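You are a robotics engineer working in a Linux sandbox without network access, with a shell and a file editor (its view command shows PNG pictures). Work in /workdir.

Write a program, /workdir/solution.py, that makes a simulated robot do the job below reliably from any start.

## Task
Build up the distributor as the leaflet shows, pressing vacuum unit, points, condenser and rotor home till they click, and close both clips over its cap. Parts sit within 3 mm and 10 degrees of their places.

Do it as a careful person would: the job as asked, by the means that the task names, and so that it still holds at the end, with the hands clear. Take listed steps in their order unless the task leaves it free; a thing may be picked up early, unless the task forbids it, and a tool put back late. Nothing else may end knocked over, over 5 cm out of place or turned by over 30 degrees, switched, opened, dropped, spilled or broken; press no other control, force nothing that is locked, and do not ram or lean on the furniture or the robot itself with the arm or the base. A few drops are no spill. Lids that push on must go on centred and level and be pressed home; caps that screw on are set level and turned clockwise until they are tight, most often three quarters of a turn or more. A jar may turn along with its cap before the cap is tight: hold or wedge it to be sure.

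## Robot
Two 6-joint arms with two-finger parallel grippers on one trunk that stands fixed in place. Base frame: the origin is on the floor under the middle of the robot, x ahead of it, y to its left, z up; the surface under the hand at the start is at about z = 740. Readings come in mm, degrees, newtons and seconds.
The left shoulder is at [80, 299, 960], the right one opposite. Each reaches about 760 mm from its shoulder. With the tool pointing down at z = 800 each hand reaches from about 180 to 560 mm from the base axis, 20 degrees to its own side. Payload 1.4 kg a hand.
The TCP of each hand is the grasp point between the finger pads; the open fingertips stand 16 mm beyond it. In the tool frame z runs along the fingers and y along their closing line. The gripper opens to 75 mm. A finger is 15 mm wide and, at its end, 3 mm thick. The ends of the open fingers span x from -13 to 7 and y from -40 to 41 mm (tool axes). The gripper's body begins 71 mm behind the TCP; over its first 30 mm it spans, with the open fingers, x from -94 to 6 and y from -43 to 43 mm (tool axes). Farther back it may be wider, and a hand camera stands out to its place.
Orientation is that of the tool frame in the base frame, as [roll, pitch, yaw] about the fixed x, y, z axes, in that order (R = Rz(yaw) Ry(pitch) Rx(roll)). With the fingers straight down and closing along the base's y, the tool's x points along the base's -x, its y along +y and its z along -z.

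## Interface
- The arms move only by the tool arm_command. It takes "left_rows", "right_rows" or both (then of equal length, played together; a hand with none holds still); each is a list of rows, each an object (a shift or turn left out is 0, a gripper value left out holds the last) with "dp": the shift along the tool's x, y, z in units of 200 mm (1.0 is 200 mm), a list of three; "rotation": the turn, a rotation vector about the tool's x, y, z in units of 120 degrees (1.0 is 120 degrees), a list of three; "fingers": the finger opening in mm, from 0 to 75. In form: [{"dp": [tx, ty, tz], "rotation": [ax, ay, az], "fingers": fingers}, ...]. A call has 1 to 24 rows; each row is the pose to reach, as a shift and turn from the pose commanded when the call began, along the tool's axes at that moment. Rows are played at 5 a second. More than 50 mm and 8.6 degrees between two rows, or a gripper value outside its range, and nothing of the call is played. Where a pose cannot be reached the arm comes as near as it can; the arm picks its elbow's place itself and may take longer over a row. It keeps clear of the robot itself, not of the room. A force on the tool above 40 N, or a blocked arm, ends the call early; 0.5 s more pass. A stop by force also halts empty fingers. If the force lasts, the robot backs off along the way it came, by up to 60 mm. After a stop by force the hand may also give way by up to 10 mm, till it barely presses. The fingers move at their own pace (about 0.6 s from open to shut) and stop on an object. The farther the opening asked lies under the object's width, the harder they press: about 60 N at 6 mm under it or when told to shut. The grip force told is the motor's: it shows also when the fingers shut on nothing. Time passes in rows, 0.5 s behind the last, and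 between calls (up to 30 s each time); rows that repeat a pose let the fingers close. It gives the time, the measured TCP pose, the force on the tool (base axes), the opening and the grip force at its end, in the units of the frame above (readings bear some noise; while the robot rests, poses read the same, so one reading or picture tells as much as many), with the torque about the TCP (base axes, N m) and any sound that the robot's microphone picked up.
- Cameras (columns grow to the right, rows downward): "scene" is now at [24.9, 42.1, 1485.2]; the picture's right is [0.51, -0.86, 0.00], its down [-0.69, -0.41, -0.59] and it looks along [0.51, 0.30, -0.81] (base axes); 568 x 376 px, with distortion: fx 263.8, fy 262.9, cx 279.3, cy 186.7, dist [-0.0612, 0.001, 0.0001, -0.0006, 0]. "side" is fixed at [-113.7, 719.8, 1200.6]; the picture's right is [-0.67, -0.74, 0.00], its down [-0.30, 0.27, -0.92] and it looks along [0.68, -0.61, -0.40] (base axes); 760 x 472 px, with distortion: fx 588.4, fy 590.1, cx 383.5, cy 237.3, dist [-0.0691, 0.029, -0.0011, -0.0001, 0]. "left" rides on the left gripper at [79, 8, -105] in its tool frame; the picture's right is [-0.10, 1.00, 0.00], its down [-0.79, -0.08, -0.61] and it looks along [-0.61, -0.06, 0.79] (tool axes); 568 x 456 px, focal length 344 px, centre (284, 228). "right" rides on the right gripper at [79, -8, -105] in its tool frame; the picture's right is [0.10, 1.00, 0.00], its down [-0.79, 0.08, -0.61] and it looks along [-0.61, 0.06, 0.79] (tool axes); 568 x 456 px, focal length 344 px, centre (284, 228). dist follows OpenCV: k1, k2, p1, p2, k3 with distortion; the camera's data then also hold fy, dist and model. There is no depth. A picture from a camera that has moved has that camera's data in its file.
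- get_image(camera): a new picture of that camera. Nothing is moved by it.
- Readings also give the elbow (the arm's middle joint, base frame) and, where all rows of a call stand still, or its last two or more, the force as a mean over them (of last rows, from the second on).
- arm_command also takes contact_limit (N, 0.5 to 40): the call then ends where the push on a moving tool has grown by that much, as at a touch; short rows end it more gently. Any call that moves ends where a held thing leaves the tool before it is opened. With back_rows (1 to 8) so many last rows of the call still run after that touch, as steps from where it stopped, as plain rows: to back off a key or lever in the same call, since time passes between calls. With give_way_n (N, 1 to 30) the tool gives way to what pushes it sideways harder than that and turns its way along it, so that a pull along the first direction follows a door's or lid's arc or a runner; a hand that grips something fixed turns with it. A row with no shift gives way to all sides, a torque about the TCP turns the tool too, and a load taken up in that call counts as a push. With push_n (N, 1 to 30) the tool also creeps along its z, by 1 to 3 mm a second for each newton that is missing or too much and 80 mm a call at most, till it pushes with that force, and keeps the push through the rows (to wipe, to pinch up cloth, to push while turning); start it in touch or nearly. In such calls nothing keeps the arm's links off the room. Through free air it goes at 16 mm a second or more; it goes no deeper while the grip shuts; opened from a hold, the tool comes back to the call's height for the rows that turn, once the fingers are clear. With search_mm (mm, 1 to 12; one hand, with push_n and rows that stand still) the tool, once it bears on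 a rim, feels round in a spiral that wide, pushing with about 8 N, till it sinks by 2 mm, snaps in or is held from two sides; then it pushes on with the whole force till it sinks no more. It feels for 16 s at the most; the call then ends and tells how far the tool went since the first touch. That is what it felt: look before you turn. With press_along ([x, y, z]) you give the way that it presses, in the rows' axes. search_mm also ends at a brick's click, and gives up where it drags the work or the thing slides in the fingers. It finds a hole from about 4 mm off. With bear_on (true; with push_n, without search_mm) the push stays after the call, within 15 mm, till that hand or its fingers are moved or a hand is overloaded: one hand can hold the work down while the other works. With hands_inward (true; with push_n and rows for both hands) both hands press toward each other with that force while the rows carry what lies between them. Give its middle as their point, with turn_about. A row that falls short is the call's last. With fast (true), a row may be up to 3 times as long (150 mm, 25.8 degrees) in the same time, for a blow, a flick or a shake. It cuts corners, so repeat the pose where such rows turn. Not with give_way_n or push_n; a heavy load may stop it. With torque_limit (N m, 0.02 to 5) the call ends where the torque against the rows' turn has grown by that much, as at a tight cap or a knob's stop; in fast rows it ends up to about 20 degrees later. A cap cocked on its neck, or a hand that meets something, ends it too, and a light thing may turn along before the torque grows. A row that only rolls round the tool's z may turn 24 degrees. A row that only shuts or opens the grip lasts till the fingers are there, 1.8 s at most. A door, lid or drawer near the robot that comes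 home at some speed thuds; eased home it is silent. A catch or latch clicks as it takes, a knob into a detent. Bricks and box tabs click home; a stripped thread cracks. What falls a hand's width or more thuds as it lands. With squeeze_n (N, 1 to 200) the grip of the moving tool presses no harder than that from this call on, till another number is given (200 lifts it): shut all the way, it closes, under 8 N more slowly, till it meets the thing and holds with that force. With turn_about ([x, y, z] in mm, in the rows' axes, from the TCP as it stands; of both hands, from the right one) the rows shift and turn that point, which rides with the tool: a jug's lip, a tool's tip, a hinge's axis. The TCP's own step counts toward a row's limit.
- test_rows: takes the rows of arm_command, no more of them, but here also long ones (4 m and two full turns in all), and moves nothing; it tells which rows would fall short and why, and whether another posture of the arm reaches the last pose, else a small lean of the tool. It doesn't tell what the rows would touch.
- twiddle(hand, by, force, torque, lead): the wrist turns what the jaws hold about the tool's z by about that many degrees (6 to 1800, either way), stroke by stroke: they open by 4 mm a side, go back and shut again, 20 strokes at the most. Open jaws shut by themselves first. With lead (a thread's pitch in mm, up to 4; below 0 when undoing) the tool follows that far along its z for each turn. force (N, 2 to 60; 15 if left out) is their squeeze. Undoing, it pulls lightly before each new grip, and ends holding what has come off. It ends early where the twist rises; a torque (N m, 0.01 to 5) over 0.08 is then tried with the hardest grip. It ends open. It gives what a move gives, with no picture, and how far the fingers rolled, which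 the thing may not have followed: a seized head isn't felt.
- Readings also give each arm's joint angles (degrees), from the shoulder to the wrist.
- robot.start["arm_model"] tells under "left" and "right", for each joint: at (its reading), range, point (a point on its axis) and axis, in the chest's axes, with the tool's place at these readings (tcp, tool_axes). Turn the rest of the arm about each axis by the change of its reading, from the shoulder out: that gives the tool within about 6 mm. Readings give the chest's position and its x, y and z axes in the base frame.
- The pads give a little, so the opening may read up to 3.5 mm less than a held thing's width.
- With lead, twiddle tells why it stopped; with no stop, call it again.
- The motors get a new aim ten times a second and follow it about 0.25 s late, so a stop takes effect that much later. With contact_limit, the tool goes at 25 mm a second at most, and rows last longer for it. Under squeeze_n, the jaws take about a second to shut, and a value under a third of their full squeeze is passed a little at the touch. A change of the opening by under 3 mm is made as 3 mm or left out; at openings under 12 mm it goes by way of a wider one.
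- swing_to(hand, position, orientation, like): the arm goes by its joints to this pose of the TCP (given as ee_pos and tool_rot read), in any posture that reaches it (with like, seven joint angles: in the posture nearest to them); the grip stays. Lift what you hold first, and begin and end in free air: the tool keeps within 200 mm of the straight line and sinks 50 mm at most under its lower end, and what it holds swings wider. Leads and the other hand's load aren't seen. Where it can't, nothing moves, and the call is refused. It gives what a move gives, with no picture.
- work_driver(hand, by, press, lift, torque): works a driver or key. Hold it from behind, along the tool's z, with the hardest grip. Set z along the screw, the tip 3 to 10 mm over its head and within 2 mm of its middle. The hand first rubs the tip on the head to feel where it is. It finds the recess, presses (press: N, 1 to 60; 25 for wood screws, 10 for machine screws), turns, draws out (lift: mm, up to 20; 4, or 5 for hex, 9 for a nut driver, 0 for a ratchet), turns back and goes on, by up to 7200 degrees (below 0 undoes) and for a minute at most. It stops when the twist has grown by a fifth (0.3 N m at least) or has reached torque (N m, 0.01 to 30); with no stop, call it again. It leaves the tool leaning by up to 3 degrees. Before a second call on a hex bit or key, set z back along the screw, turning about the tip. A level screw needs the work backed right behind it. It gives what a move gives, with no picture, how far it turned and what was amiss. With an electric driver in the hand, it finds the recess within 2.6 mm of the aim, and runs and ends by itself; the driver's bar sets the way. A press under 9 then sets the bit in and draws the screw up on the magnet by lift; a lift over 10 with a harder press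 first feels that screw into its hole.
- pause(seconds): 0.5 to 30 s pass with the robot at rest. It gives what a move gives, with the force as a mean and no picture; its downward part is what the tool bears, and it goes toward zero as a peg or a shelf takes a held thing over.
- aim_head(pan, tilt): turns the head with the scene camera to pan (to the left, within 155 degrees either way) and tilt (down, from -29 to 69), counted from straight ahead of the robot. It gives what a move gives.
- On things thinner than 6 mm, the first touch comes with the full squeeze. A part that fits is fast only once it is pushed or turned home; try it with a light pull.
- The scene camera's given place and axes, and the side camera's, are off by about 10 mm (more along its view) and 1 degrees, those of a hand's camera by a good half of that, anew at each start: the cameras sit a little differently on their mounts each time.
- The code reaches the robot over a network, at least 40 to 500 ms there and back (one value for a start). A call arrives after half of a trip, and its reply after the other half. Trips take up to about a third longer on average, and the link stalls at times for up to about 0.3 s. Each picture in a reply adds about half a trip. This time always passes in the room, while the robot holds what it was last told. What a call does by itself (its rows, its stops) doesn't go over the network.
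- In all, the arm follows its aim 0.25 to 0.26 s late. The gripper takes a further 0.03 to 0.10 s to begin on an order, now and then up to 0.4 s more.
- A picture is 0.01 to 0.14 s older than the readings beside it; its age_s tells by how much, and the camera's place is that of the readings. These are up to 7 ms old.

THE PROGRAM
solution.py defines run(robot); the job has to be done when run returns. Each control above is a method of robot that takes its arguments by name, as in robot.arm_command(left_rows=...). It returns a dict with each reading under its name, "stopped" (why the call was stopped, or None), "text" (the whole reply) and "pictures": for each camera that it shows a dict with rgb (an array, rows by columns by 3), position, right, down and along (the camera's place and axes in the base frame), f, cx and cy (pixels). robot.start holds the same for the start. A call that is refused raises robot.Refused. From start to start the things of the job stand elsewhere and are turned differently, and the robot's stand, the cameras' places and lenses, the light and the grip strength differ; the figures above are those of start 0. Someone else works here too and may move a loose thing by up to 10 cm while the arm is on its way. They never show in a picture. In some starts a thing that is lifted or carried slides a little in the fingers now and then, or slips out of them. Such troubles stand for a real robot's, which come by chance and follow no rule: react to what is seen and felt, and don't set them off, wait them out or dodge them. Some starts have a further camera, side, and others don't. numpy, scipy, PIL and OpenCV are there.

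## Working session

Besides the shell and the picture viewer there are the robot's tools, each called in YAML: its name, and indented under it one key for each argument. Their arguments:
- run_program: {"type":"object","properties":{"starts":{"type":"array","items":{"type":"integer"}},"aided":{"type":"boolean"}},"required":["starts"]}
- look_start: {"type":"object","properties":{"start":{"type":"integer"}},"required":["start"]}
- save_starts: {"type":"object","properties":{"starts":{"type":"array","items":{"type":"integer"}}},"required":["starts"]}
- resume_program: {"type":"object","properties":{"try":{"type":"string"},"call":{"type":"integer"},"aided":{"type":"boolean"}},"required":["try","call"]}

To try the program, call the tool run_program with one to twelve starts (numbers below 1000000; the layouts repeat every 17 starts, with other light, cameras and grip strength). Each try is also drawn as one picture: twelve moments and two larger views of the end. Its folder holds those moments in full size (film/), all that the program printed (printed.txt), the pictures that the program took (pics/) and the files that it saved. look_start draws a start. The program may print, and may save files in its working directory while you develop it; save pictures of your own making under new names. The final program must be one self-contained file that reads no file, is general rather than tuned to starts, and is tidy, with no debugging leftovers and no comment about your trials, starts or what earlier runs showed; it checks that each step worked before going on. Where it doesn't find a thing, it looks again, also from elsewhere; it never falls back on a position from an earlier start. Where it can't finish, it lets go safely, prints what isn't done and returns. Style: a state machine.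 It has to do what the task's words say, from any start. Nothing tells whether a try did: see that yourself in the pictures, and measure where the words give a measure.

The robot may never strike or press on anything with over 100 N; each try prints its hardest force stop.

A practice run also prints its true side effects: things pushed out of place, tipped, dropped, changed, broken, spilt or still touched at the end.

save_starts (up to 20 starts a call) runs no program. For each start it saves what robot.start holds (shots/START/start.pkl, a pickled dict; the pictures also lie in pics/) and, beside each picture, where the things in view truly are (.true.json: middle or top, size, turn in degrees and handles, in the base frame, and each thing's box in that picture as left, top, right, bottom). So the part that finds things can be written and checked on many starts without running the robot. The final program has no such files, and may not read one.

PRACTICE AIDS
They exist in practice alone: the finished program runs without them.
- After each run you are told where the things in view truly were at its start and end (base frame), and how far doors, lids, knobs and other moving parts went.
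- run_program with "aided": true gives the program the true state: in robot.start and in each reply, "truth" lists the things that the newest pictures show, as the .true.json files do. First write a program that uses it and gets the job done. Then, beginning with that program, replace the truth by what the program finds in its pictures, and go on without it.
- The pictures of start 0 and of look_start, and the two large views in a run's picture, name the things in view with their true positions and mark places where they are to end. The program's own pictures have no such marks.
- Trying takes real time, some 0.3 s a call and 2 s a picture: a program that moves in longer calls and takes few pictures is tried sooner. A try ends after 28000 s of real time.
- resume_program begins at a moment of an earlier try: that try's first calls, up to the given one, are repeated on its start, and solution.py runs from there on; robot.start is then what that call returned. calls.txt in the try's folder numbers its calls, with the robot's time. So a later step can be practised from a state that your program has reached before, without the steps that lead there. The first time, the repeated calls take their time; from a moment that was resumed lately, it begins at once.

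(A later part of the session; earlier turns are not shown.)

run_program:
  starts: [4,9,10,11,12,13,14,15,16]

```text
start 4: the program ran to its end; ended at 115 s after 42 calls; force stops 0; side effects: none; picture: runs/036_start4/film.png
truly, at the start (base frame, mm): breaker plate middle [256.0, 61.0, 749.0], turned 56.0 degrees; distributor shaft middle [355.0, -79.0, 762.0], turned 32.0 degrees; advance weight middle [384.0, -300.0, 744.0], turned 70.0 degrees; advance weight middle [406.0, -226.0, 744.0], turned -147.0 degrees; distributor cap middle [649.0, -316.0, 790.0], turned 119.0 degrees; vacuum unit middle [395.0, 190.0, 763.0], turned -72.0 degrees; breaker points middle [419.0, 285.0, 747.0], turned 0.0 degrees; condenser middle [521.0, 125.0, 748.0], turned 48.0 degrees; rotor middle [343.0, 54.0, 749.0], turned -88.0 degrees; right spring clip middle [463.0, -56.0, 812.0], turned to 75.0 degrees (shut 0.0, open 75.0); left spring clip middle [463.0, 107.0, 812.0], turned to 75.0 degrees (shut 0.0, open 75.0); distributor leaflet middle [682.0, 48.0, 873.0], turned -85.0 degrees
truly, at the end (base frame, mm): breaker plate middle [256.0, 61.0, 749.0], turned 56.0 degrees; distributor shaft middle [355.0, -79.0, 762.0], turned 32.0 degrees; advance weight middle [384.0, -300.0, 744.0], turned 70.0 degrees; advance weight middle [406.0, -226.0, 744.0], turned -147.0 degrees; distributor cap middle [649.0, -316.0, 790.0], turned 119.0 degrees; vacuum unit middle [395.0, 190.0, 763.0], turned -72.0 degrees; breaker points middle [419.0, 285.0, 747.0], turned 0.0 degrees; condenser middle [521.0, 125.0, 748.0], turned 48.0 degrees; rotor middle [343.0, 54.0, 749.0], turned -88.0 degrees; left spring clip middle [463.0, 107.0, 812.0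], turned to 75.0 degrees (shut 0.0, open 75.0); right spring clip middle [463.0, -56.0, 812.0], turned to 75.0 degrees (shut 0.0, open 75.0); brass thrust washer middle [348.0, -585.0, 744.0], turned -90.0 degrees; zinc anode middle [348.0, -660.0, 747.0], turned -90.0 degrees; new propeller middle [473.0, -650.0, 757.0], turned -90.0 degrees
truly, parts that move: right spring clip turns from 0 (shut) to 75 (open) degrees: 75 at the start, 75 to 75 on the way, 75 at the end; left spring clip turns from 0 (shut) to 75 (open) degrees: 75 at the start, 75 to 75 on the way, 75 at the end; green gift box inner wall turns from 90 (shut) to 0 (open) degrees: -0 at the start, -0 to -0 on the way, -0 at the end; green gift box left front ear turns from 90 (shut) to 0 (open) degrees: -0 at the start, -0 to -0 on the way, -0 at the end; green gift box wall top turns from 90 (shut) to 0 (open) degrees: -0 at the start, -0 to -0 on the way, -0 at the end
calls 42 pics 17 cpu 20 missing []

start 9: the program ran to its end; ended at 91 s after 27 calls; force stops 0; side effects: none; picture: runs/036_start9/film.png
truly, at the start (base frame, mm): breaker plate middle [618.0, 75.0, 749.0], turned -171.0 degrees; distributor shaft middle [496.0, 262.0, 787.0], turned 164.0 degrees; advance weight middle [290.0, 121.0, 744.0], turned -87.0 degrees; advance weight middle [338.0, -113.0, 744.0], turned -5.0 degrees; distributor cap middle [377.0, 27.0, 790.0], turned -80.0 degrees; vacuum unit middle [326.0, 190.0, 763.0], turned -101.0 degrees; breaker points middle [644.0, 190.0, 747.0], turned 119.0 degrees; condenser middle [412.0, 211.0, 748.0], turned 140.0 degrees; rotor middle [511.0, -217.0, 749.0], turned -53.0 degrees; left spring clip middle [513.0, 207.0, 812.0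], turned to 75.0 degrees (shut 0.0, open 75.0); right spring clip middle [513.0, 44.0, 812.0], turned to 75.0 degrees (shut 0.0, open 75.0); brass thrust washer middle [398.0, -485.0, 744.0], turned -90.0 degrees
truly, at the end (base frame, mm): breaker plate middle [618.0, 75.0, 749.0], turned -171.0 degrees; distributor shaft middle [496.0, 262.0, 787.0], turned 164.0 degrees; advance weight middle [290.0, 121.0, 744.0], turned -87.0 degrees; advance weight middle [338.0, -113.0, 744.0], turned -5.0 degrees; distributor cap middle [377.0, 27.0, 790.0], turned -80.0 degrees; vacuum unit middle [326.0, 190.0, 763.0], turned -101.0 degrees; breaker points middle [644.0, 190.0, 747.0], turned 119.0 degrees; condenser middle [412.0, 211.0, 748.0], turned 140.0 degrees; rotor middle [511.0, -217.0, 749.0], turned -53.0 degrees; jerky middle [408.0, 680.0, 750.0], turned 0.0 degrees; brass thrust washer middle [398.0, -485.0, 744.0], turned -90.0 degrees; zinc anode middle [398.0, -560.0, 747.0], turned -90.0 degrees; left spring clip middle [513.0, 207.0, 812.0], turned to 75.0 degrees (shut 0.0, open 75.0); smoked cheese middle [563.0, 680.0, 751.0], turned 0.0 degrees; green gift box inner wall middle [473.0, 794.0, 741.0], turned to -0.0 degrees (shut 90.0, open 0.0); new propeller middle [523.0, -550.0, 757.0], turned -90.0 degrees
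truly, parts that move: left spring clip turns from 0 (shut) to 75 (open) degrees: 75 at the start, 75 to 75 on the way, 75 at the end; right spring clip turns from 0 (shut) to 75 (open) degrees: 75 at the start, 75 to 75 on the way, 75 at the end; green gift box inner wall turns from 90 (shut) to 0 (open) degrees: -0 at the start, -0 to -0 on the way, -0 at the end
calls 27 pics 10 cpu 20 missing []

start 10: the program ran to its end; ended at 68 s after 26 calls; force stops 0; side effects: none; picture: runs/036_start10/film.png
truly, at the start (base frame, mm): breaker plate middle [559.0, 441.0, 749.0], turned 165.0 degrees; distributor shaft middle [457.0, -134.0, 762.0], turned 163.0 degrees; advance weight middle [518.0, 189.0, 744.0], turned 113.0 degrees; advance weight middle [414.0, 85.0, 744.0], turned 102.0 degrees; distributor cap middle [602.0, -257.0, 790.0], turned 15.0 degrees; vacuum unit middle [341.0, 195.0, 763.0], turned -92.0 degrees; breaker points middle [574.0, 325.0, 747.0], turned -82.0 degrees; condenser middle [526.0, 255.0, 748.0], turned 32.0 degrees; rotor middle [341.0, 129.0, 749.0], turned 150.0 degrees; left spring clip middle [513.0, 157.0, 812.0], turned to 75.0 degrees (shut 0.0, open 75.0); right spring clip middle [513.0, -6.0, 812.0], turned to 75.0 degrees (shut 0.0, open 75.0)
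truly, at the end (base frame, mm): breaker plate middle [559.0, 441.0, 749.0], turned 165.0 degrees; distributor shaft middle [457.0, -134.0, 762.0], turned 163.0 degrees; advance weight middle [518.0, 189.0, 744.0], turned 113.0 degrees; advance weight middle [414.0, 85.0, 744.0], turned 102.0 degrees; distributor cap middle [602.0, -257.0, 790.0], turned 15.0 degrees; vacuum unit middle [341.0, 195.0, 763.0], turned -92.0 degrees; breaker points middle [574.0, 325.0, 747.0], turned -82.0 degrees; condenser middle [526.0, 255.0, 748.0], turned 32.0 degrees; rotor middle [341.0, 129.0, 749.0], turned 150.0 degrees; jerky middle [408.0, 630.0, 750.0], turned 0.0 degrees; left spring clip middle [513.0, 157.0, 812.0], turned to 75.0 degrees (shut 0.0, open 75.0); brass thrust washer middle [398.0, -535.0, 744.0], turned -90.0 degrees; smoked cheese middle [563.0, 630.0, 751.0], turned 0.0 degrees; zinc anode middle [398.0, -610.0, 747.0], turned -90.0 degrees; green gift box inner wall middle [473.0, 744.0, 741.0], turned to -0.0 degrees (shut 90.0, open 0.0); green gift box wall top middle [473.0, 773.0, 741.0], turned to -0.0 degrees (shut 90.0, open 0.0)
truly, parts that move: left spring clip turns from 0 (shut) to 75 (open) degrees: 75 at the start, 75 to 75 on the way, 75 at the end; right spring clip turns from 0 (shut) to 75 (open) degrees: 75 at the start, 75 to 75 on the way, 75 at the end; green gift box inner wall turns from 90 (shut) to 0 (open) degrees: -0 at the start, -0 to -0 on the way, -0 at the end; green gift box wall top turns from 90 (shut) to 0 (open) degrees: -0 at the start, -0 to -0 on the way, -0 at the end
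calls 26 pics 10 cpu 17 missing []

start 11: the program ran to its end; ended at 83 s after 27 calls; force stops 0; side effects: none; picture: runs/036_start11/film.png
truly, at the start (base frame, mm): breaker plate middle [397.0, 152.0, 749.0], turned 83.0 degrees; distributor shaft middle [570.0, 137.0, 780.0], turned -180.0 degrees; advance weight middle [484.0, 26.0, 744.0], turned -133.0 degrees; advance weight middle [341.0, -31.0, 744.0], turned -91.0 degrees; distributor cap middle [538.0, -102.0, 790.0], turned -77.0 degrees; vacuum unit middle [401.0, 251.0, 763.0], turned -114.0 degrees; breaker points middle [515.0, 494.0, 747.0], turned -66.0 degrees; condenser middle [440.0, 357.0, 748.0], turned -89.0 degrees; rotor middle [363.0, 52.0, 749.0], turned -9.0 degrees; left spring clip middle [513.0, 306.0, 812.0], turned to 75.0 degrees (shut 0.0, open 75.0); right spring clip middle [513.0, 144.0, 812.0], turned to 75.0 degrees (shut 0.0, open 75.0)
truly, at the end (base frame, mm): breaker plate middle [397.0, 152.0, 749.0], turned 83.0 degrees; distributor shaft middle [570.0, 137.0, 780.0], turned -180.0 degrees; advance weight middle [484.0, 26.0, 744.0], turned -133.0 degrees; advance weight middle [341.0, -31.0, 744.0], turned -91.0 degrees; distributor cap middle [538.0, -102.0, 790.0], turned -77.0 degrees; vacuum unit middle [401.0, 251.0, 763.0], turned -114.0 degrees; breaker points middle [515.0, 494.0, 747.0], turned -66.0 degrees; condenser middle [440.0, 357.0, 748.0], turned -89.0 degrees; rotor middle [363.0, 52.0, 749.0], turned -9.0 degrees; brass thrust washer middle [398.0, -385.0, 744.0], turned -90.0 degrees; new propeller middle [523.0, -450.0, 757.0], turned -90.0 degrees; zinc anode middle [398.0, -460.0, 747.0], turned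 -90.0 degrees; left spring clip middle [513.0, 306.0, 812.0], turned to 75.0 degrees (shut 0.0, open 75.0); right spring clip middle [513.0, 144.0, 812.0], turned to 75.0 degrees (shut 0.0, open 75.0)
truly, parts that move: left spring clip turns from 0 (shut) to 75 (open) degrees: 75 at the start, 75 to 75 on the way, 75 at the end; right spring clip turns from 0 (shut) to 75 (open) degrees: 75 at the start, 75 to 75 on the way, 75 at the end
calls 27 pics 11 cpu 23 missing []

start 12: the program ran to its end; ended at 120 s after 41 calls; force stops 0; side effects: none; picture: runs/036_start12/film.png
truly, at the start (base frame, mm): breaker plate middle [269.0, 271.0, 749.0], turned -72.0 degrees; distributor shaft middle [279.0, 2.0, 762.0], turned 102.0 degrees; advance weight middle [287.0, -241.0, 744.0], turned 92.0 degrees; advance weight middle [305.0, -155.0, 744.0], turned 91.0 degrees; distributor cap middle [474.0, -292.0, 790.0], turned 168.0 degrees; vacuum unit middle [304.0, 149.0, 763.0], turned -118.0 degrees; breaker points middle [545.0, -34.0, 747.0], turned -167.0 degrees; condenser middle [554.0, 244.0, 748.0], turned 167.0 degrees; rotor middle [499.0, -50.0, 749.0], turned 125.0 degrees; right spring clip middle [413.0, -106.0, 812.0], turned to 75.0 degrees (shut 0.0, open 75.0); left spring clip middle [413.0, 56.0, 812.0], turned to 75.0 degrees (shut 0.0, open 75.0); distributor leaflet middle [672.0, -15.0, 873.0], turned -90.0 degrees
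truly, at the end (base frame, mm): breaker plate middle [269.0, 271.0, 749.0], turned -72.0 degrees; distributor shaft middle [279.0, 2.0, 762.0], turned 102.0 degrees; advance weight middle [287.0, -241.0, 744.0], turned 92.0 degrees; advance weight middle [305.0, -155.0, 744.0], turned 91.0 degrees; distributor cap middle [474.0, -292.0, 790.0], turned 168.0 degrees; vacuum unit middle [304.0, 149.0, 763.0], turned -118.0 degrees; breaker points middle [545.0, -34.0, 747.0], turned -167.0 degrees; condenser middle [554.0, 244.0, 748.0], turned 167.0 degrees; rotor middle [499.0, -50.0, 749.0], turned 125.0 degrees; smoked cheese middle [463.0, 530.0, 751.0], turned 0.0 degrees; brass thrust washer middle [298.0, -635.0, 744.0], turned -90.0 degrees; jerky middle [308.0, 530.0, 750.0], turned 0.0 degrees; left spring clip middle [413.0, 56.0, 812.0], turned to 75.0 degrees (shut 0.0, open 75.0); green gift box inner wall middle [373.0, 644.0, 741.0], turned to -0.0 degrees (shut 90.0, open 0.0); zinc anode middle [298.0, -710.0, 747.0], turned -90.0 degrees; green gift box wall top middle [373.0, 673.0, 741.0], turned to -0.0 degrees (shut 90.0, open 0.0)
truly, parts that move: right spring clip turns from 0 (shut) to 75 (open) degrees: 75 at the start, 75 to 75 on the way, 75 at the end; left spring clip turns from 0 (shut) to 75 (open) degrees: 75 at the start, 75 to 75 on the way, 75 at the end; green gift box inner wall turns from 90 (shut) to 0 (open) degrees: -0 at the start, -0 to -0 on the way, -0 at the end; green gift box left front ear turns from 90 (shut) to 0 (open) degrees: -0 at the start, -0 to -0 on the way, -0 at the end; green gift box wall top turns from 90 (shut) to 0 (open) degrees: -0 at the start, -0 to -0 on the way, -0 at the end; green gift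 box front wall turns from 90 (shut) to 0 (open) degrees: -0 at the start, -0 to -0 on the way, -0 at the end; green gift box right front ear turns from 90 (shut) to 0 (open) degrees: -0 at the start, -0 to -0 on the way, -0 at the end
calls 41 pics 16 cpu 29 missing []

start 13: the program ran to its end; ended at 100 s after 35 calls; force stops 0; side effects: none; picture: runs/036_start13/film.png
truly, at the start (base frame, mm): breaker plate middle [545.0, 322.0, 749.0], turned 30.0 degrees; distributor shaft middle [407.0, -120.0, 762.0], turned 155.0 degrees; advance weight middle [519.0, -211.0, 744.0], turned -27.0 degrees; advance weight middle [544.0, 154.0, 744.0], turned -102.0 degrees; distributor cap middle [326.0, 33.0, 790.0], turned -175.0 degrees; vacuum unit middle [334.0, 169.0, 763.0], turned -80.0 degrees; breaker points middle [531.0, -4.0, 747.0], turned 124.0 degrees; condenser middle [379.0, 389.0, 748.0], turned 130.0 degrees; rotor middle [445.0, -292.0, 749.0], turned 40.0 degrees; left spring clip middle [463.0, 156.0, 812.0], turned to 75.0 degrees (shut 0.0, open 75.0); right spring clip middle [463.0, -6.0, 812.0], turned to 75.0 degrees (shut 0.0, open 75.0); distributor leaflet middle [727.0, 75.0, 873.0], turned -90.0 degrees
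truly, at the end (base frame, mm): breaker plate middle [545.0, 322.0, 749.0], turned 30.0 degrees; distributor shaft middle [407.0, -120.0, 762.0], turned 155.0 degrees; advance weight middle [519.0, -211.0, 744.0], turned -27.0 degrees; advance weight middle [544.0, 154.0, 744.0], turned -102.0 degrees; distributor cap middle [326.0, 33.0, 790.0], turned -175.0 degrees; vacuum unit middle [334.0, 169.0, 763.0], turned -80.0 degrees; breaker points middle [531.0, -4.0, 747.0], turned 124.0 degrees; condenser middle [379.0, 389.0, 748.0], turned 130.0 degrees; rotor middle [445.0, -292.0, 749.0], turned 40.0 degrees; brass thrust washer middle [348.0, -535.0, 744.0], turned -90.0 degrees; jerky middle [358.0, 630.0, 750.0], turned 0.0 degrees; zinc anode middle [348.0, -610.0, 747.0], turned -90.0 degrees; left spring clip middle [463.0, 156.0, 812.0], turned to 75.0 degrees (shut 0.0, open 75.0); smoked cheese middle [513.0, 630.0, 751.0], turned 0.0 degrees; new propeller middle [473.0, -600.0, 757.0], turned -90.0 degrees; green gift box inner wall middle [423.0, 744.0, 741.0], turned to -0.0 degrees (shut 90.0, open 0.0)
truly, parts that move: left spring clip turns from 0 (shut) to 75 (open) degrees: 75 at the start, 75 to 75 on the way, 75 at the end; right spring clip turns from 0 (shut) to 75 (open) degrees: 75 at the start, 75 to 75 on the way, 75 at the end; green gift box inner wall turns from 90 (shut) to 0 (open) degrees: -0 at the start, -0 to -0 on the way, -0 at the end
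calls 35 pics 14 cpu 17 missing []

start 14: the program ran to its end; ended at 99 s after 32 calls; force stops 0; side effects: none; picture: runs/036_start14/film.png
truly, at the start (base frame, mm): breaker plate middle [658.0, -102.0, 749.0], turned 12.0 degrees; distributor shaft middle [287.0, -315.0, 762.0], turned 87.0 degrees; advance weight middle [238.0, -456.0, 744.0], turned 16.0 degrees; advance weight middle [336.0, -708.0, 744.0], turned 58.0 degrees; distributor cap middle [356.0, -520.0, 790.0], turned 125.0 degrees; vacuum unit middle [438.0, -144.0, 763.0], turned -126.0 degrees; breaker points middle [416.0, -64.0, 747.0], turned 172.0 degrees; condenser middle [542.0, -173.0, 748.0], turned -67.0 degrees; rotor middle [565.0, -247.0, 749.0], turned -54.0 degrees; right spring clip middle [429.0, -367.0, 812.0], turned to 75.0 degrees (shut 0.0, open 75.0); left spring clip middle [544.0, -252.0, 812.0], turned to 75.0 degrees (shut 0.0, open 75.0)
truly, at the end (base frame, mm): breaker plate middle [658.0, -102.0, 749.0], turned 12.0 degrees; distributor shaft middle [287.0, -315.0, 762.0], turned 87.0 degrees; advance weight middle [238.0, -456.0, 744.0], turned 16.0 degrees; advance weight middle [336.0, -708.0, 744.0], turned 58.0 degrees; distributor cap middle [356.0, -520.0, 790.0], turned 125.0 degrees; vacuum unit middle [438.0, -144.0, 763.0], turned -126.0 degrees; breaker points middle [416.0, -64.0, 747.0], turned 172.0 degrees; condenser middle [542.0, -173.0, 748.0], turned -67.0 degrees; rotor middle [565.0, -247.0, 749.0], turned -54.0 degrees; right spring clip middle [429.0, -367.0, 812.0], turned to 75.0 degrees (shut 0.0, open 75.0); new propeller middle [16.0, -794.0, 757.0], turned -135.0 degrees; brass thrust washer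 middle [-26.0, -660.0, 744.0], turned -135.0 degrees; zinc anode middle [-79.0, -713.0, 747.0], turned -135.0 degrees; distributor leaflet middle [672.0, -483.0, 873.0], turned -137.0 degrees
truly, parts that move: right spring clip turns from 0 (shut) to 75 (open) degrees: 75 at the start, 75 to 75 on the way, 75 at the end; left spring clip turns from 0 (shut) to 75 (open) degrees: 75 at the start, 75 to 75 on the way, 75 at the end
calls 32 pics 12 cpu 21 missing []

start 15: the program ran to its end; ended at 91 s after 29 calls; force stops 0; side effects: none; picture: runs/036_start15/film.png
truly, at the start (base frame, mm): breaker plate middle [413.0, 510.0, 749.0], turned 29.0 degrees; distributor shaft middle [399.0, 50.0, 762.0], turned 161.0 degrees; advance weight middle [491.0, -8.0, 744.0], turned 160.0 degrees; advance weight middle [329.0, -85.0, 744.0], turned 110.0 degrees; distributor cap middle [558.0, -204.0, 790.0], turned 17.0 degrees; vacuum unit middle [380.0, 178.0, 763.0], turned -104.0 degrees; breaker points middle [571.0, 234.0, 747.0], turned -50.0 degrees; condenser middle [452.0, 367.0, 748.0], turned -106.0 degrees; rotor middle [571.0, -101.0, 749.0], turned 42.0 degrees; brass thrust washer middle [398.0, -485.0, 744.0], turned -90.0 degrees; left spring clip middle [513.0, 206.0, 812.0], turned to 75.0 degrees (shut 0.0, open 75.0); zinc anode middle [398.0, -560.0, 747.0], turned -90.0 degrees; new propeller middle [523.0, -550.0, 757.0], turned -90.0 degrees; right spring clip middle [513.0, 44.0, 812.0], turned to 75.0 degrees (shut 0.0, open 75.0)
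truly, at the end (base frame, mm): breaker plate middle [413.0, 510.0, 749.0], turned 29.0 degrees; distributor shaft middle [399.0, 50.0, 762.0], turned 161.0 degrees; advance weight middle [491.0, -8.0, 744.0], turned 160.0 degrees; advance weight middle [329.0, -85.0, 744.0], turned 110.0 degrees; distributor cap middle [558.0, -204.0, 790.0], turned 17.0 degrees; vacuum unit middle [380.0, 178.0, 763.0], turned -104.0 degrees; breaker points middle [571.0, 234.0, 747.0], turned -50.0 degrees; condenser middle [452.0, 367.0, 748.0], turned -106.0 degrees; rotor middle [571.0, -101.0, 749.0], turned 42.0 degrees; jerky middle [408.0, 680.0, 750.0], turned 0.0 degrees; brass thrust washer middle [398.0, -485.0, 744.0], turned -90.0 degrees; zinc anode middle [398.0, -560.0, 747.0], turned -90.0 degrees; left spring clip middle [513.0, 206.0, 812.0], turned to 75.0 degrees (shut 0.0, open 75.0); smoked cheese middle [563.0, 680.0, 751.0], turned 0.0 degrees; green gift box inner wall middle [473.0, 794.0, 741.0], turned to -0.0 degrees (shut 90.0, open 0.0); new propeller middle [523.0, -550.0, 757.0], turned -90.0 degrees
truly, parts that move: left spring clip turns from 0 (shut) to 75 (open) degrees: 75 at the start, 75 to 75 on the way, 75 at the end; right spring clip turns from 0 (shut) to 75 (open) degrees: 75 at the start, 75 to 75 on the way, 75 at the end; green gift box inner wall turns from 90 (shut) to 0 (open) degrees: -0 at the start, -0 to -0 on the way, -0 at the end
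calls 29 pics 11 cpu 21 missing []

start 16: the program ran to its end; ended at 104 s after 35 calls; force stops 0; side effects: none; picture: runs/036_start16/film.png
truly, at the start (base frame, mm): breaker plate middle [603.0, 518.0, 749.0], turned 104.0 degrees; distributor shaft middle [463.0, 11.0, 762.0], turned -94.0 degrees; advance weight middle [411.0, 104.0, 744.0], turned -4.0 degrees; advance weight middle [343.0, -40.0, 744.0], turned -26.0 degrees; distributor cap middle [558.0, -148.0, 790.0], turned -157.0 degrees; vacuum unit middle [375.0, 366.0, 763.0], turned -58.0 degrees; breaker points middle [458.0, 544.0, 747.0], turned 74.0 degrees; condenser middle [361.0, 441.0, 748.0], turned 54.0 degrees; rotor middle [331.0, 95.0, 749.0], turned 14.0 degrees; brass thrust washer middle [398.0, -435.0, 744.0], turned -90.0 degrees; left spring clip middle [513.0, 256.0, 812.0], turned to 75.0 degrees (shut 0.0, open 75.0); zinc anode middle [398.0, -510.0, 747.0], turned -90.0 degrees; new propeller middle [523.0, -500.0, 757.0], turned -90.0 degrees; right spring clip middle [513.0, 94.0, 812.0], turned to 75.0 degrees (shut 0.0, open 75.0)
truly, at the end (base frame, mm): breaker plate middle [603.0, 518.0, 749.0], turned 104.0 degrees; distributor shaft middle [463.0, 11.0, 762.0], turned -94.0 degrees; advance weight middle [411.0, 104.0, 744.0], turned -4.0 degrees; advance weight middle [343.0, -40.0, 744.0], turned -26.0 degrees; distributor cap middle [558.0, -148.0, 790.0], turned -157.0 degrees; vacuum unit middle [375.0, 366.0, 763.0], turned -58.0 degrees; breaker points middle [458.0, 544.0, 747.0], turned 74.0 degrees; condenser middle [361.0, 441.0, 748.0], turned 54.0 degrees; rotor middle [331.0, 95.0, 749.0], turned 14.0 degrees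; brass thrust washer middle [398.0, -435.0, 744.0], turned -90.0 degrees; jerky middle [408.0, 730.0, 750.0], turned 0.0 degrees; zinc anode middle [398.0, -510.0, 747.0], turned -90.0 degrees; left spring clip middle [513.0, 256.0, 812.0], turned to 75.0 degrees (shut 0.0, open 75.0); smoked cheese middle [563.0, 730.0, 751.0], turned 0.0 degrees; new propeller middle [523.0, -500.0, 757.0], turned -90.0 degrees; green gift box inner wall middle [473.0, 844.0, 741.0], turned to -0.0 degrees (shut 90.0, open 0.0)
truly, parts that move: left spring clip turns from 0 (shut) to 75 (open) degrees: 75 at the start, 75 to 75 on the way, 75 at the end; right spring clip turns from 0 (shut) to 75 (open) degrees: 75 at the start, 75 to 75 on the way, 75 at the end; green gift box inner wall turns from 90 (shut) to 0 (open) degrees: -0 at the start, -0 to -0 on the way, -0 at the end; green gift box wall top turns from 90 (shut) to 0 (open) degrees: -0 at the start, -0 to -0 on the way, -0 at the end; green gift box front wall turns from 90 (shut) to 0 (open) degrees: -0 at the start, -0 to -0 on the way, -0 at the end; green gift box right front ear turns from 90 (shut) to 0 (open) degrees: -0 at the start, -0 to -0 on the way, -0 at the end
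calls 35 pics 13 cpu 19 missing []
```

```bash
cd /workdir && wc -l src/*.py *.sh *.py && cat build.sh mk.sh lg.sh && cat src/a_geom.py src/b_models.py
```

```text
   199 src/a_geom.py
   158 src/b_models.py
   321 src/c_fit.py
   277 src/d_arm.py
   313 src/e_world.py
   349 src/f_plan.py
   166 src/g_crew.py
   470 src/h_job.py
    86 src/kin0.py
   132 src/z_dev.py
     8 build.sh
     3 lg.sh
    21 mk.sh
    74 ba.py
    11 ck.py
    15 crops.py
     6 dev.py
     4 ed.py
     5 fm.py
    35 g1.py
    45 kfit.py
    86 kin0.py
    19 lag.py
   198 mdl.py
    17 mont.py
    16 plot.py
    42 sfm.py
    22 shade.py
    40 sim.py
  2408 solution.py
    12 t1.py
     9 t10.py
    14 t11.py
    11 t12.py
    20 t13.py
    15 t14.py
    43 t15.py
    16 t16.py
    16 t17.py
    14 t18.py
     6 t19.py
     6 t2.py
    11 t20.py
    16 t21.py
    18 t3.py
    14 t4.py
    54 t5.py
    22 t6.py
    14 t7.py
    13 t8.py
    25 t9.py
    12 tab.py
    17 viz.py
  5944 total
#!/bin/bash
# usage: build.sh [extra files]
cd /workdir; python3 - "$@" <<'P'
import sys,glob
fs=sorted(glob.glob('src/[a-h]_*.py'))+sys.argv[1:]
open('solution.py','w').write('\n\n'.join(open(f).read().strip('\n')+'\n' for f in fs))
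P
python3 -m py_compile solution.py
#!/bin/bash
# usage: mk.sh UNTIL_STEP [RUN CALL]
cd /workdir; cat > exp/cur.py <<Q
def run(robot):
    import traceback
    tap = Tap(robot); t = time.process_time(); RES = "$2"
    if RES: job, state = restore(tap, RES, "$3")
    else: job = Job(tap); state = job.start
    try:
        while state and job.step < $1:
            describe(job, state); checkpoint(job, state); was = state.__name__
            try: state = state()
            except Setback as setback:
                note('SETBACK', was, setback); state = job.after(setback)
                if "$STOP": break
            if was == 'check' and "$GALLERY": gallery(job)
        if state: checkpoint(job, state); note('END', state.__name__)
    except Exception: note(traceback.format_exc()); print(traceback.format_exc()[-300:])
    print('step', job.step, 'calls', DEV['calls'], 'pics', DEV['pics'], 'cpu', round(time.process_time() - t))
Q
./build.sh src/z_dev.py exp/cur.py
#!/bin/bash
# lg.sh RUN [pattern to drop]
grep -v "${2:-saw . housing}" /workdir/runs/$1*/log.txt | sed -e 's/  */ /g' -e 's/\[ /[/g' -e 's/ noise.*//' -e 's/ t[0-9]* p/ p/' | cut -c1-190
import contextlib
import itertools
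import math

import cv2
import numpy as np
from scipy.spatial import cKDTree
from scipy.spatial.transform import Rotation

# ----------------------------------------------------------------------------------------------
# Poses: 4 x 4 matrices, millimetres and degrees
# ----------------------------------------------------------------------------------------------

UP = np.array([0.0, 0.0, 1.0])
DOWN = np.diag([-1.0, 1.0, -1.0])
DEG = math.pi / 180
TABLE = 740.0


def sin(angle):
    return math.sin(angle * DEG)


def cos(angle):
    return math.cos(angle * DEG)


def rx(a):
    return np.array([[1, 0, 0], [0, cos(a), -sin(a)], [0, sin(a), cos(a)]])


def ry(a):
    return np.array([[cos(a), 0, sin(a)], [0, 1, 0], [-sin(a), 0, cos(a)]])


def rz(a):
    return np.array([[cos(a), -sin(a), 0], [sin(a), cos(a), 0], [0, 0, 1]])


def pose(rot=None, at=(0, 0, 0)):
    result = np.eye(4)
    if rot is not None:
        result[:3, :3] = rot
    result[:3, 3] = at
    return result


def shift(x, y, z):
    return pose(at=(x, y, z))


def inv(frame):
    return pose(frame[:3, :3].T, -frame[:3, :3].T @ frame[:3, 3])


def carry(frame, points):
    return np.asarray(points, float) @ frame[:3, :3].T + frame[:3, 3]


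def norm(vector):
    return float(np.linalg.norm(vector))


def unit(vector):
    return np.asarray(vector, float) / max(norm(vector), 1e-12)


def rotvec(rot):
    return cv2.Rodrigues(np.ascontiguousarray(rot[:3, :3]))[0].ravel() / DEG


def rotmat(vector):
    return cv2.Rodrigues(np.asarray(vector, float) * DEG)[0]


def step_pose(step):
    """The pose of six numbers: a shift and a rotation vector."""
    return pose(rotmat(step[3:]), step[:3])


def step_between(start, end):
    """The six numbers that lead from one pose to another, in the axes of the first."""
    delta = inv(start) @ end
    return np.concatenate([delta[:3, 3], rotvec(delta)])


def adjoint(frame):
    """Turns a step in the axes of a frame into the same step in the axes that the frame is given in."""
    rot = frame[:3, :3]
    return np.block([[rot, np.cross(frame[:3, 3], rot.T).T * DEG], [np.zeros((3, 3)), rot]])


def blend(start, end, share):
    return start @ step_pose(step_between(start, end) * share)


def heading(vector):
    return math.atan2(vector[1], vector[0]) / DEG


def angle_between(a, b):
    return math.acos(np.clip(unit(a) @ unit(b), -1, 1)) / DEG


def wrap(angle, period=360):
    return (angle + period / 2) % period - period / 2


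# ----------------------------------------------------------------------------------------------
# Meshes
# ----------------------------------------------------------------------------------------------


class Mesh:
    """Triangles with a material each, and the edges that they share."""

    def __init__(self, *solids):
        starts = np.cumsum([0] + [len(s[0]) for s in solids])
        self.points = np.vstack([s[0] for s in solids])
        faces = np.vstack([s[1] + start for s, start in zip(solids, starts)])
        material = np.concatenate([s[2] for s in solids])
        corners = self.points[faces]
        normals = np.cross(corners[:, 1] - corners[:, 0], corners[:, 2] - corners[:, 0])
        area = np.linalg.norm(normals, axis=1) / 2
        real = area > 1e-6
        self.faces, self.material, self.area = faces[real], material[real], area[real]
        self.normals = normals[real] / (2 * self.area[:, None])
        sharing = {}
        for index, face in enumerate(self.faces.tolist()):
            for a, b in zip(face, face[1:] + face[:1]):
                sharing.setdefault((min(a, b), max(a, b)), []).append(index)
        table = np.array([[*edge, *both] for edge, both in sharing.items() if len(both) == 2])
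        bend = np.sum(self.normals[table[:, 2]] * self.normals[table[:, 3]], axis=1)
        sharp = (bend < cos(28)) | (self.material[table[:, 2]] != self.material[table[:, 3]])
        useful = sharp | (bend < 0.99999)
        self.edges, self.edge_faces, self.sharp = table[useful, :2], table[useful, 2:], sharp[useful]
        self.low, self.high = self.points.min(axis=0), self.points.max(axis=0)
        self.middle = (self.low + self.high) / 2
        self.radius = float(np.linalg.norm(self.points - self.middle, axis=1).max())
        self.clouds = {}

    def cloud(self, pace):
        """Points all over the surface, about so far apart."""
        if pace not in self.clouds:
            random = np.random.default_rng(0)
            count = int(8 * self.area.sum() / pace ** 2)
            corners = self.points[self.faces[random.choice(len(self.area), count, p=self.area / self.area.sum())]]
            points = np.vstack([self.points, np.einsum("nk,nkj->nj", random.dirichlet([1, 1, 1], count), corners)])
            self.clouds[pace] = points[np.unique(np.floor(points / pace), axis=0, return_index=True)[1]]
        return self.clouds[pace]


def loft(rings, material, caps=True):
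    """A skin over rings of points, each counter-clockwise as seen from the next."""
    count = len(rings[0])
    materials = material if isinstance(material, list) else [material] * (len(rings) - 1)
    here = np.arange(count)
    beside = (here + 1) % count
    faces, kinds = [], []
    for level, kind in enumerate(materials):
        a, b = here + level * count, beside + level * count
        faces += [np.stack([a, b, b + count], 1), np.stack([a, b + count, a + count], 1)]
        kinds += [kind] * (2 * count)
    if caps:
        fan = np.stack([np.zeros(count - 2, int), here[1:-1], here[2:]], 1)
        faces += [fan[:, ::-1], fan + (len(rings) - 1) * count]
        kinds += [materials[0]] * (count - 2) + [materials[-1]] * (count - 2)
    return np.vstack(rings).astype(float), np.vstack(faces), np.array(kinds)


def lathe(profile, material, sides=20, caps=True):
    """A solid of revolution about z from (radius, height) pairs."""
    turn = np.arange(sides) * 2 * math.pi / sides
    return loft([np.stack([r * np.cos(turn), r * np.sin(turn), np.full(sides, z)], 1)
                 for r, z in profile], material, caps)


def rectangle(x0, x1, y0, y1, z):
    return np.array([[x0, y0, z], [x1, y0, z], [x1, y1, z], [x0, y1, z]], float)


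def box(x0, x1, y0, y1, z0, z1, material):
    return loft([rectangle(x0, x1, y0, y1, z0), rectangle(x0, x1, y0, y1, z1)], material)


def placed(solid, rot=None, at=(0, 0, 0)):
    return carry(pose(rot, at), solid[0]), solid[1], solid[2]


def flatted(solid, low=-np.inf, high=np.inf):
    """The solid with flats cut at two values of x."""
    points = solid[0].copy()
    points[:, 0] = np.clip(points[:, 0], low, high)
    return points, solid[1], solid[2]


def both_ways(*solids):
    """The solids and their copies after half a turn about z."""
    return [placed(solid, rz(turn)) for turn in (0, 180) for solid in solids]
# ----------------------------------------------------------------------------------------------
# The things of the job. The housing's origin is on the bench under its bowl; its vacuum socket
# opens toward -x and its clips stand at +y and -y.
# ----------------------------------------------------------------------------------------------

BENCH, ALLOY, BLUE, STEEL, DARK, BRASS, RED, ORANGE, MAROON, BLACK, BEECH, PAPER = range(12)

CLIP_PIVOT = (0, 56.2, 66)
CLIP_OPEN = 75
FINGER_Z = np.array([-71, -62, -50, -35, -20, -8, 2, 10, 16])
FINGER_FAR = np.array([-94, -92, -64.6, -48.8, -35.8, -24.9, -15.3, -8.2, -2.8])
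FINGER_NEAR = 7.8
FINGER_THICK = np.array([24, 24, 22.4, 16.7, 10.5, 7.2, 5, 3.8, 2.2])


def housing_solids():
    flat = np.radians(np.linspace(-35.7, 35.7, 9))
    bowl = [(14, 58), (14, 68), (46.1, 68), (46.1, 84), (43, 84), (41.6, 82.6), (41.6, 74), (7.8, 74),
            (6.2, 72.4), (6.2, 44)]
    socket = [(10.8, 20), (10.8, 43.5), (6.2, 43.5), (6.1, 43.4), (6.1, 29.5)]
    return [box(-48, 48, -62, 62, 0, 7.6, BLUE), box(-21, 21, -23.4, 23.4, 7.6, 33, BLUE),
            lathe(bowl, [ALLOY] * 8 + [BLACK], 48), placed(lathe(socket, [ALLOY] * 3 + [BLACK]), ry(-90), (0, 0, 54)),
            loft([np.stack([41.6 * np.cos(flat), 41.6 * np.sin(flat), 0 * flat + z], 1) for z in (74, 81.4)], ALLOY),
            *both_ways(box(45.75, 49.7, -10.9, 10.9, 70, 82.4, ALLOY), box(7, 9, 44, 60, 60.4, 69.2, ALLOY),
                       box(-9, -7, 44, 60, 60.4, 69.2, ALLOY),
                       *[placed(lathe([(4.9, 7.6), (4.9, 8.6)], STEEL, 14), at=(35.6, y, 0)) for y in (-50.2, 50.2)])]


def clip_solids():
    return [box(-5.9, 5.9, -0.7, 0.7, 0, 34.6, STEEL), box(-5.9, 5.9, -6.4, 0, 32.4, 34.6, STEEL),
            placed(box(-5.9, 5.9, -0.7, 0.7, 0, 13, STEEL), rx(-40), (0, 0, 36))]


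def vacuum_solids():
    profile = [(2.1, -62.6), (3.7, -57), (3, -57), (3, -49.6), (16.5, -48), (21.9, -43.8), (21.9, -38.4),
               (22.6, -38.4), (22.6, -35.3), (21.9, -35.3), (21.9, -29.3), (18.3, -26.4), (9.9, -24.9),
               (9.9, -12.7), (5.9, -12.7), (5.9, 0)]
    return [placed(lathe(profile, [BRASS] * 14 + [STEEL], 28), ry(90))]


def plate_solids():
    def pocket(y, a, b):
        return loft([rectangle(-a - wall, a + wall, y - b - wall, y + b + wall, z)
                     for wall, z in ((1.1, 4), (1.1, 8.4), (0, 7.3), (0, 4))], STEEL, caps=False)

    return [flatted(lathe([(7.5, 0), (41, 0), (41, 4), (7.5, 4)], STEEL, 48, caps=False), high=33),
            lathe([(11.6, 4), (11.6, 18), (7.5, 18), (6.3, 16.5), (6.3, 0)], BRASS, 24, caps=False),
            pocket(25.5, 14.75, 7.75), pocket(-25.5, 12.7, 8.65),
            *[placed(lathe([(3, 4), (3, 5.1)], STEEL, 12), at=(x, 0, 0)) for x in (-32.1, 25.1)]]


def points_solids():
    def rod(radius, length, turn, at, material):
        return placed(lathe([(radius, 0), (radius, length)], material, 10), rz(turn) @ ry(90), at)

    return [box(-14, 14, -7, 7, 0, 3.2, STEEL), box(-13.9, -3.2, -6.7, 6.7, 3.2, 16.7, RED),
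            box(11.1, 14, -6.9, 6.9, 3.2, 16.8, STEEL), box(-3.2, 11.1, 4, 6.9, 3.2, 15, STEEL),
            placed(lathe([(2.3, 16.7), (2.3, 17)], BRASS, 12), at=(-8.5, 0, 0)), rod(1.8, 4, 0, (7.1, 0, 13), STEEL),
            rod(1.4, 7, -5, (-3.2, -3, 13), ORANGE), rod(1.4, 5, 40, (3.3, -3.5, 13), ORANGE)]


def condenser_solids():
    half = [(4.7, 12), (4.7, 11), (7.1, 11), (7.9, 10.2), (7.9, 3.85), (8.1, 3.85)]
    can = lathe([(r, -z) for r, z in half] + half[::-1], [BLACK] + [STEEL] * 3 + [BLUE] * 3 + [STEEL] * 3 + [BLACK])
    return [box(-12, 12, -8, 8, 0, 1.7, STEEL), placed(can, ry(90), (0, 0, 8.8)),
            box(-3.9, 3.9, -8.2, 8.2, 1.7, 7.5, STEEL)]


def shaft_solids():
    stem = [(5.9, 6.3), (5.9, 59), (9.75, 59), (9.75, 69), (35, 69), (35, 72), (12.6, 72), (12.6, 76.9),
            (5.8, 76.9), (5.8, 84.3), (4.6, 84.3), (4.6, 92.5), (3.2, 94)]
    return [flatted(lathe([(5.9, 0), (5.9, 6.3)], STEEL), -2.05, 2.05),
            lathe(stem, [STEEL] * 3 + [DARK] * 3 + [STEEL] * 6, 32),
            *both_ways(placed(lathe([(2.2, 72), (2.2, 81.7), (0.7, 83.3)], STEEL, 10), at=(0, 22, 0)),
                       placed(lathe([(1.65, 72), (1.65, 77)], STEEL, 8), at=(31.3, -10.7, 0)))]


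def weight_solids():
    def section(inner, outer):
        return np.array([[*inner, 0], [*inner, 8.5], [*outer, 8.5], [*outer, 0]])

    nose = [section((22 - 7.65 * cos(a), -7.65 * sin(a)), (22 + 7.65 * cos(a), -7.65 * sin(a))) for a in (80, 60, 40, 20)]
    body = [section((14.3 * cos(a), 14.3 * sin(a)), (29.6 * cos(a), 29.6 * sin(a))) for a in np.linspace(0, 95, 13)]
    return [loft(nose + body, DARK), placed(lathe([(2.7, -0.05), (2.7, 8.55)], BLACK, 12), at=(22, 0, 0))]


def rotor_solids():
    return [lathe([(12, 0), (12, 16.7)], ORANGE, 28), box(0, 27.6, -6.7, 6.7, 9.9, 16.7, ORANGE),
            box(-3.3, 30.5, -3.4, 3.4, 16.7, 17.9, BRASS)]


def cap_solids():
    def tower(radius, low, top):
        return lathe([(radius, low), (radius, top), (3.2, top), (3.2, top - 8)], [MAROON, MAROON, BLACK], 16)

    wall = [(50.5, 0), (50.5, 6.2), (47.6, 10.7), (44.2, 64.5), (39, 67.7), (22, 70), (8, 72)]
    return [lathe(wall, MAROON, 48), tower(8.6, 70, 99.7), *both_ways(box(-7.8, 7.8, 44, 53, 13.3, 21, MAROON)),
            *[placed(tower(6, 64.5, 81.6), at=rz(60 * k) @ [33, 0, 0]) for k in range(6)]]


def block_solids():
    return [box(-22, 22, -22, 22, 0, 40, BEECH), lathe([(7, 35), (7, 40.05)], BLACK, 16)]


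def leaflet_solids():
    return [placed(box(0, 2, -210, 210, 0, 297, PAPER), ry(27))]


def hand_mesh(opening):
    inner = opening / 2 + np.array([2, 2, 1.5, 1, 0.5, 0, 0, 0, 0])
    back = opening / 2 + np.array([2, 2, 3, 2.3, 1.5, 0.7, 0, 0, 0])
    edge = [8, 8, 8, 7, 6, 5, 4, 3, 1.5]
    rings = [np.array([[FINGER_FAR[k], back[k], z], [6.4, inner[k], z], [FINGER_NEAR, inner[k] + FINGER_THICK[k], z],
                       [FINGER_FAR[k], back[k] + edge[k], z]]) for k, z in enumerate(FINGER_Z)]
    return Mesh(loft(rings, BLACK), loft([ring[::-1] * [1, -1, 1] for ring in rings], BLACK),
                box(-94, 8, -70, 70, -90, -64, BLACK))


class Kind:
    """A kind of thing: its shape and the ways in which it can lie on the bench."""

    def __init__(self, name, solids, key, weight=0.0, rests=(np.eye(3),), period=360, lookalike=360, axis=None):
        self.name, self.mesh, self.key, self.weight = name, Mesh(*solids), key, weight
        self.period, self.lookalike, self.axis = period, lookalike, axis
        self.rests = [self.resting(rot) for rot in rests]
        self.cloud = self.mesh.cloud(1.2 + self.mesh.radius / 32)
        self.tree = cKDTree(self.cloud)

    def resting(self, rot):
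        """The pose with this turn that has the thing's middle over the origin and its foot at z = 0."""
        x, y, _ = rot @ self.mesh.middle
        return pose(rot, (-x, -y, -(self.mesh.points @ rot[2]).min()))

    def lying_near(self, frame):
        """The pose of rest on the bench that is nearest to a frame."""
        rot = frame[:3, :3]
        if self.axis is None:
            up = max((rot @ rest[2, :3] for rest in self.rests), key=lambda up: up[2])
            rot = rotmat(unit(np.cross(up, UP)) * angle_between(up, UP)) @ rot
        elif self is VACUUM:
            rot = rz(heading(rot[:, 0])) @ ry(angle_between(rot[:, 0], UP) - 90)
        return shift(*carry(frame, self.mesh.middle)[:2], TABLE) @ self.resting(rot)


LEVEL = np.eye(3)
HOUSING = Kind("housing", housing_solids(), BLUE)
CLIP = Kind("clip", clip_solids(), STEEL)
LEAFLET = Kind("leaflet", leaflet_solids(), PAPER)
BLOCK = Kind("block", block_solids(), BEECH, period=90)
VACUUM = Kind("vacuum unit", vacuum_solids(), BRASS, 0.6, (LEVEL, ry(28), ry(-46)), axis=(1, 0, 0))
PLATE = Kind("plate", plate_solids(), STEEL, 1.8, lookalike=20)
POINTS = Kind("points", points_solids(), RED, 0.2, (rx(90), rx(-90), LEVEL, rx(180), ry(90), ry(-90)))
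CONDENSER = Kind("condenser", condenser_solids(), STEEL, 0.2, (LEVEL, rx(90)), period=180)
SHAFT = Kind("shaft", shaft_solids(), DARK, 1.8, (ry(65), LEVEL, ry(20), ry(40), ry(145)), period=180, lookalike=30,
             axis=(0, 0, 1))
WEIGHT = Kind("weight", weight_solids(), DARK, 0.4, (LEVEL, rx(180)))
ROTOR = Kind("rotor", rotor_solids(), ORANGE, 0.15, (LEVEL, rx(180), rx(90), rx(-90)))
CAP = Kind("cap", cap_solids(), MAROON, 1.5, period=180, lookalike=20)
```

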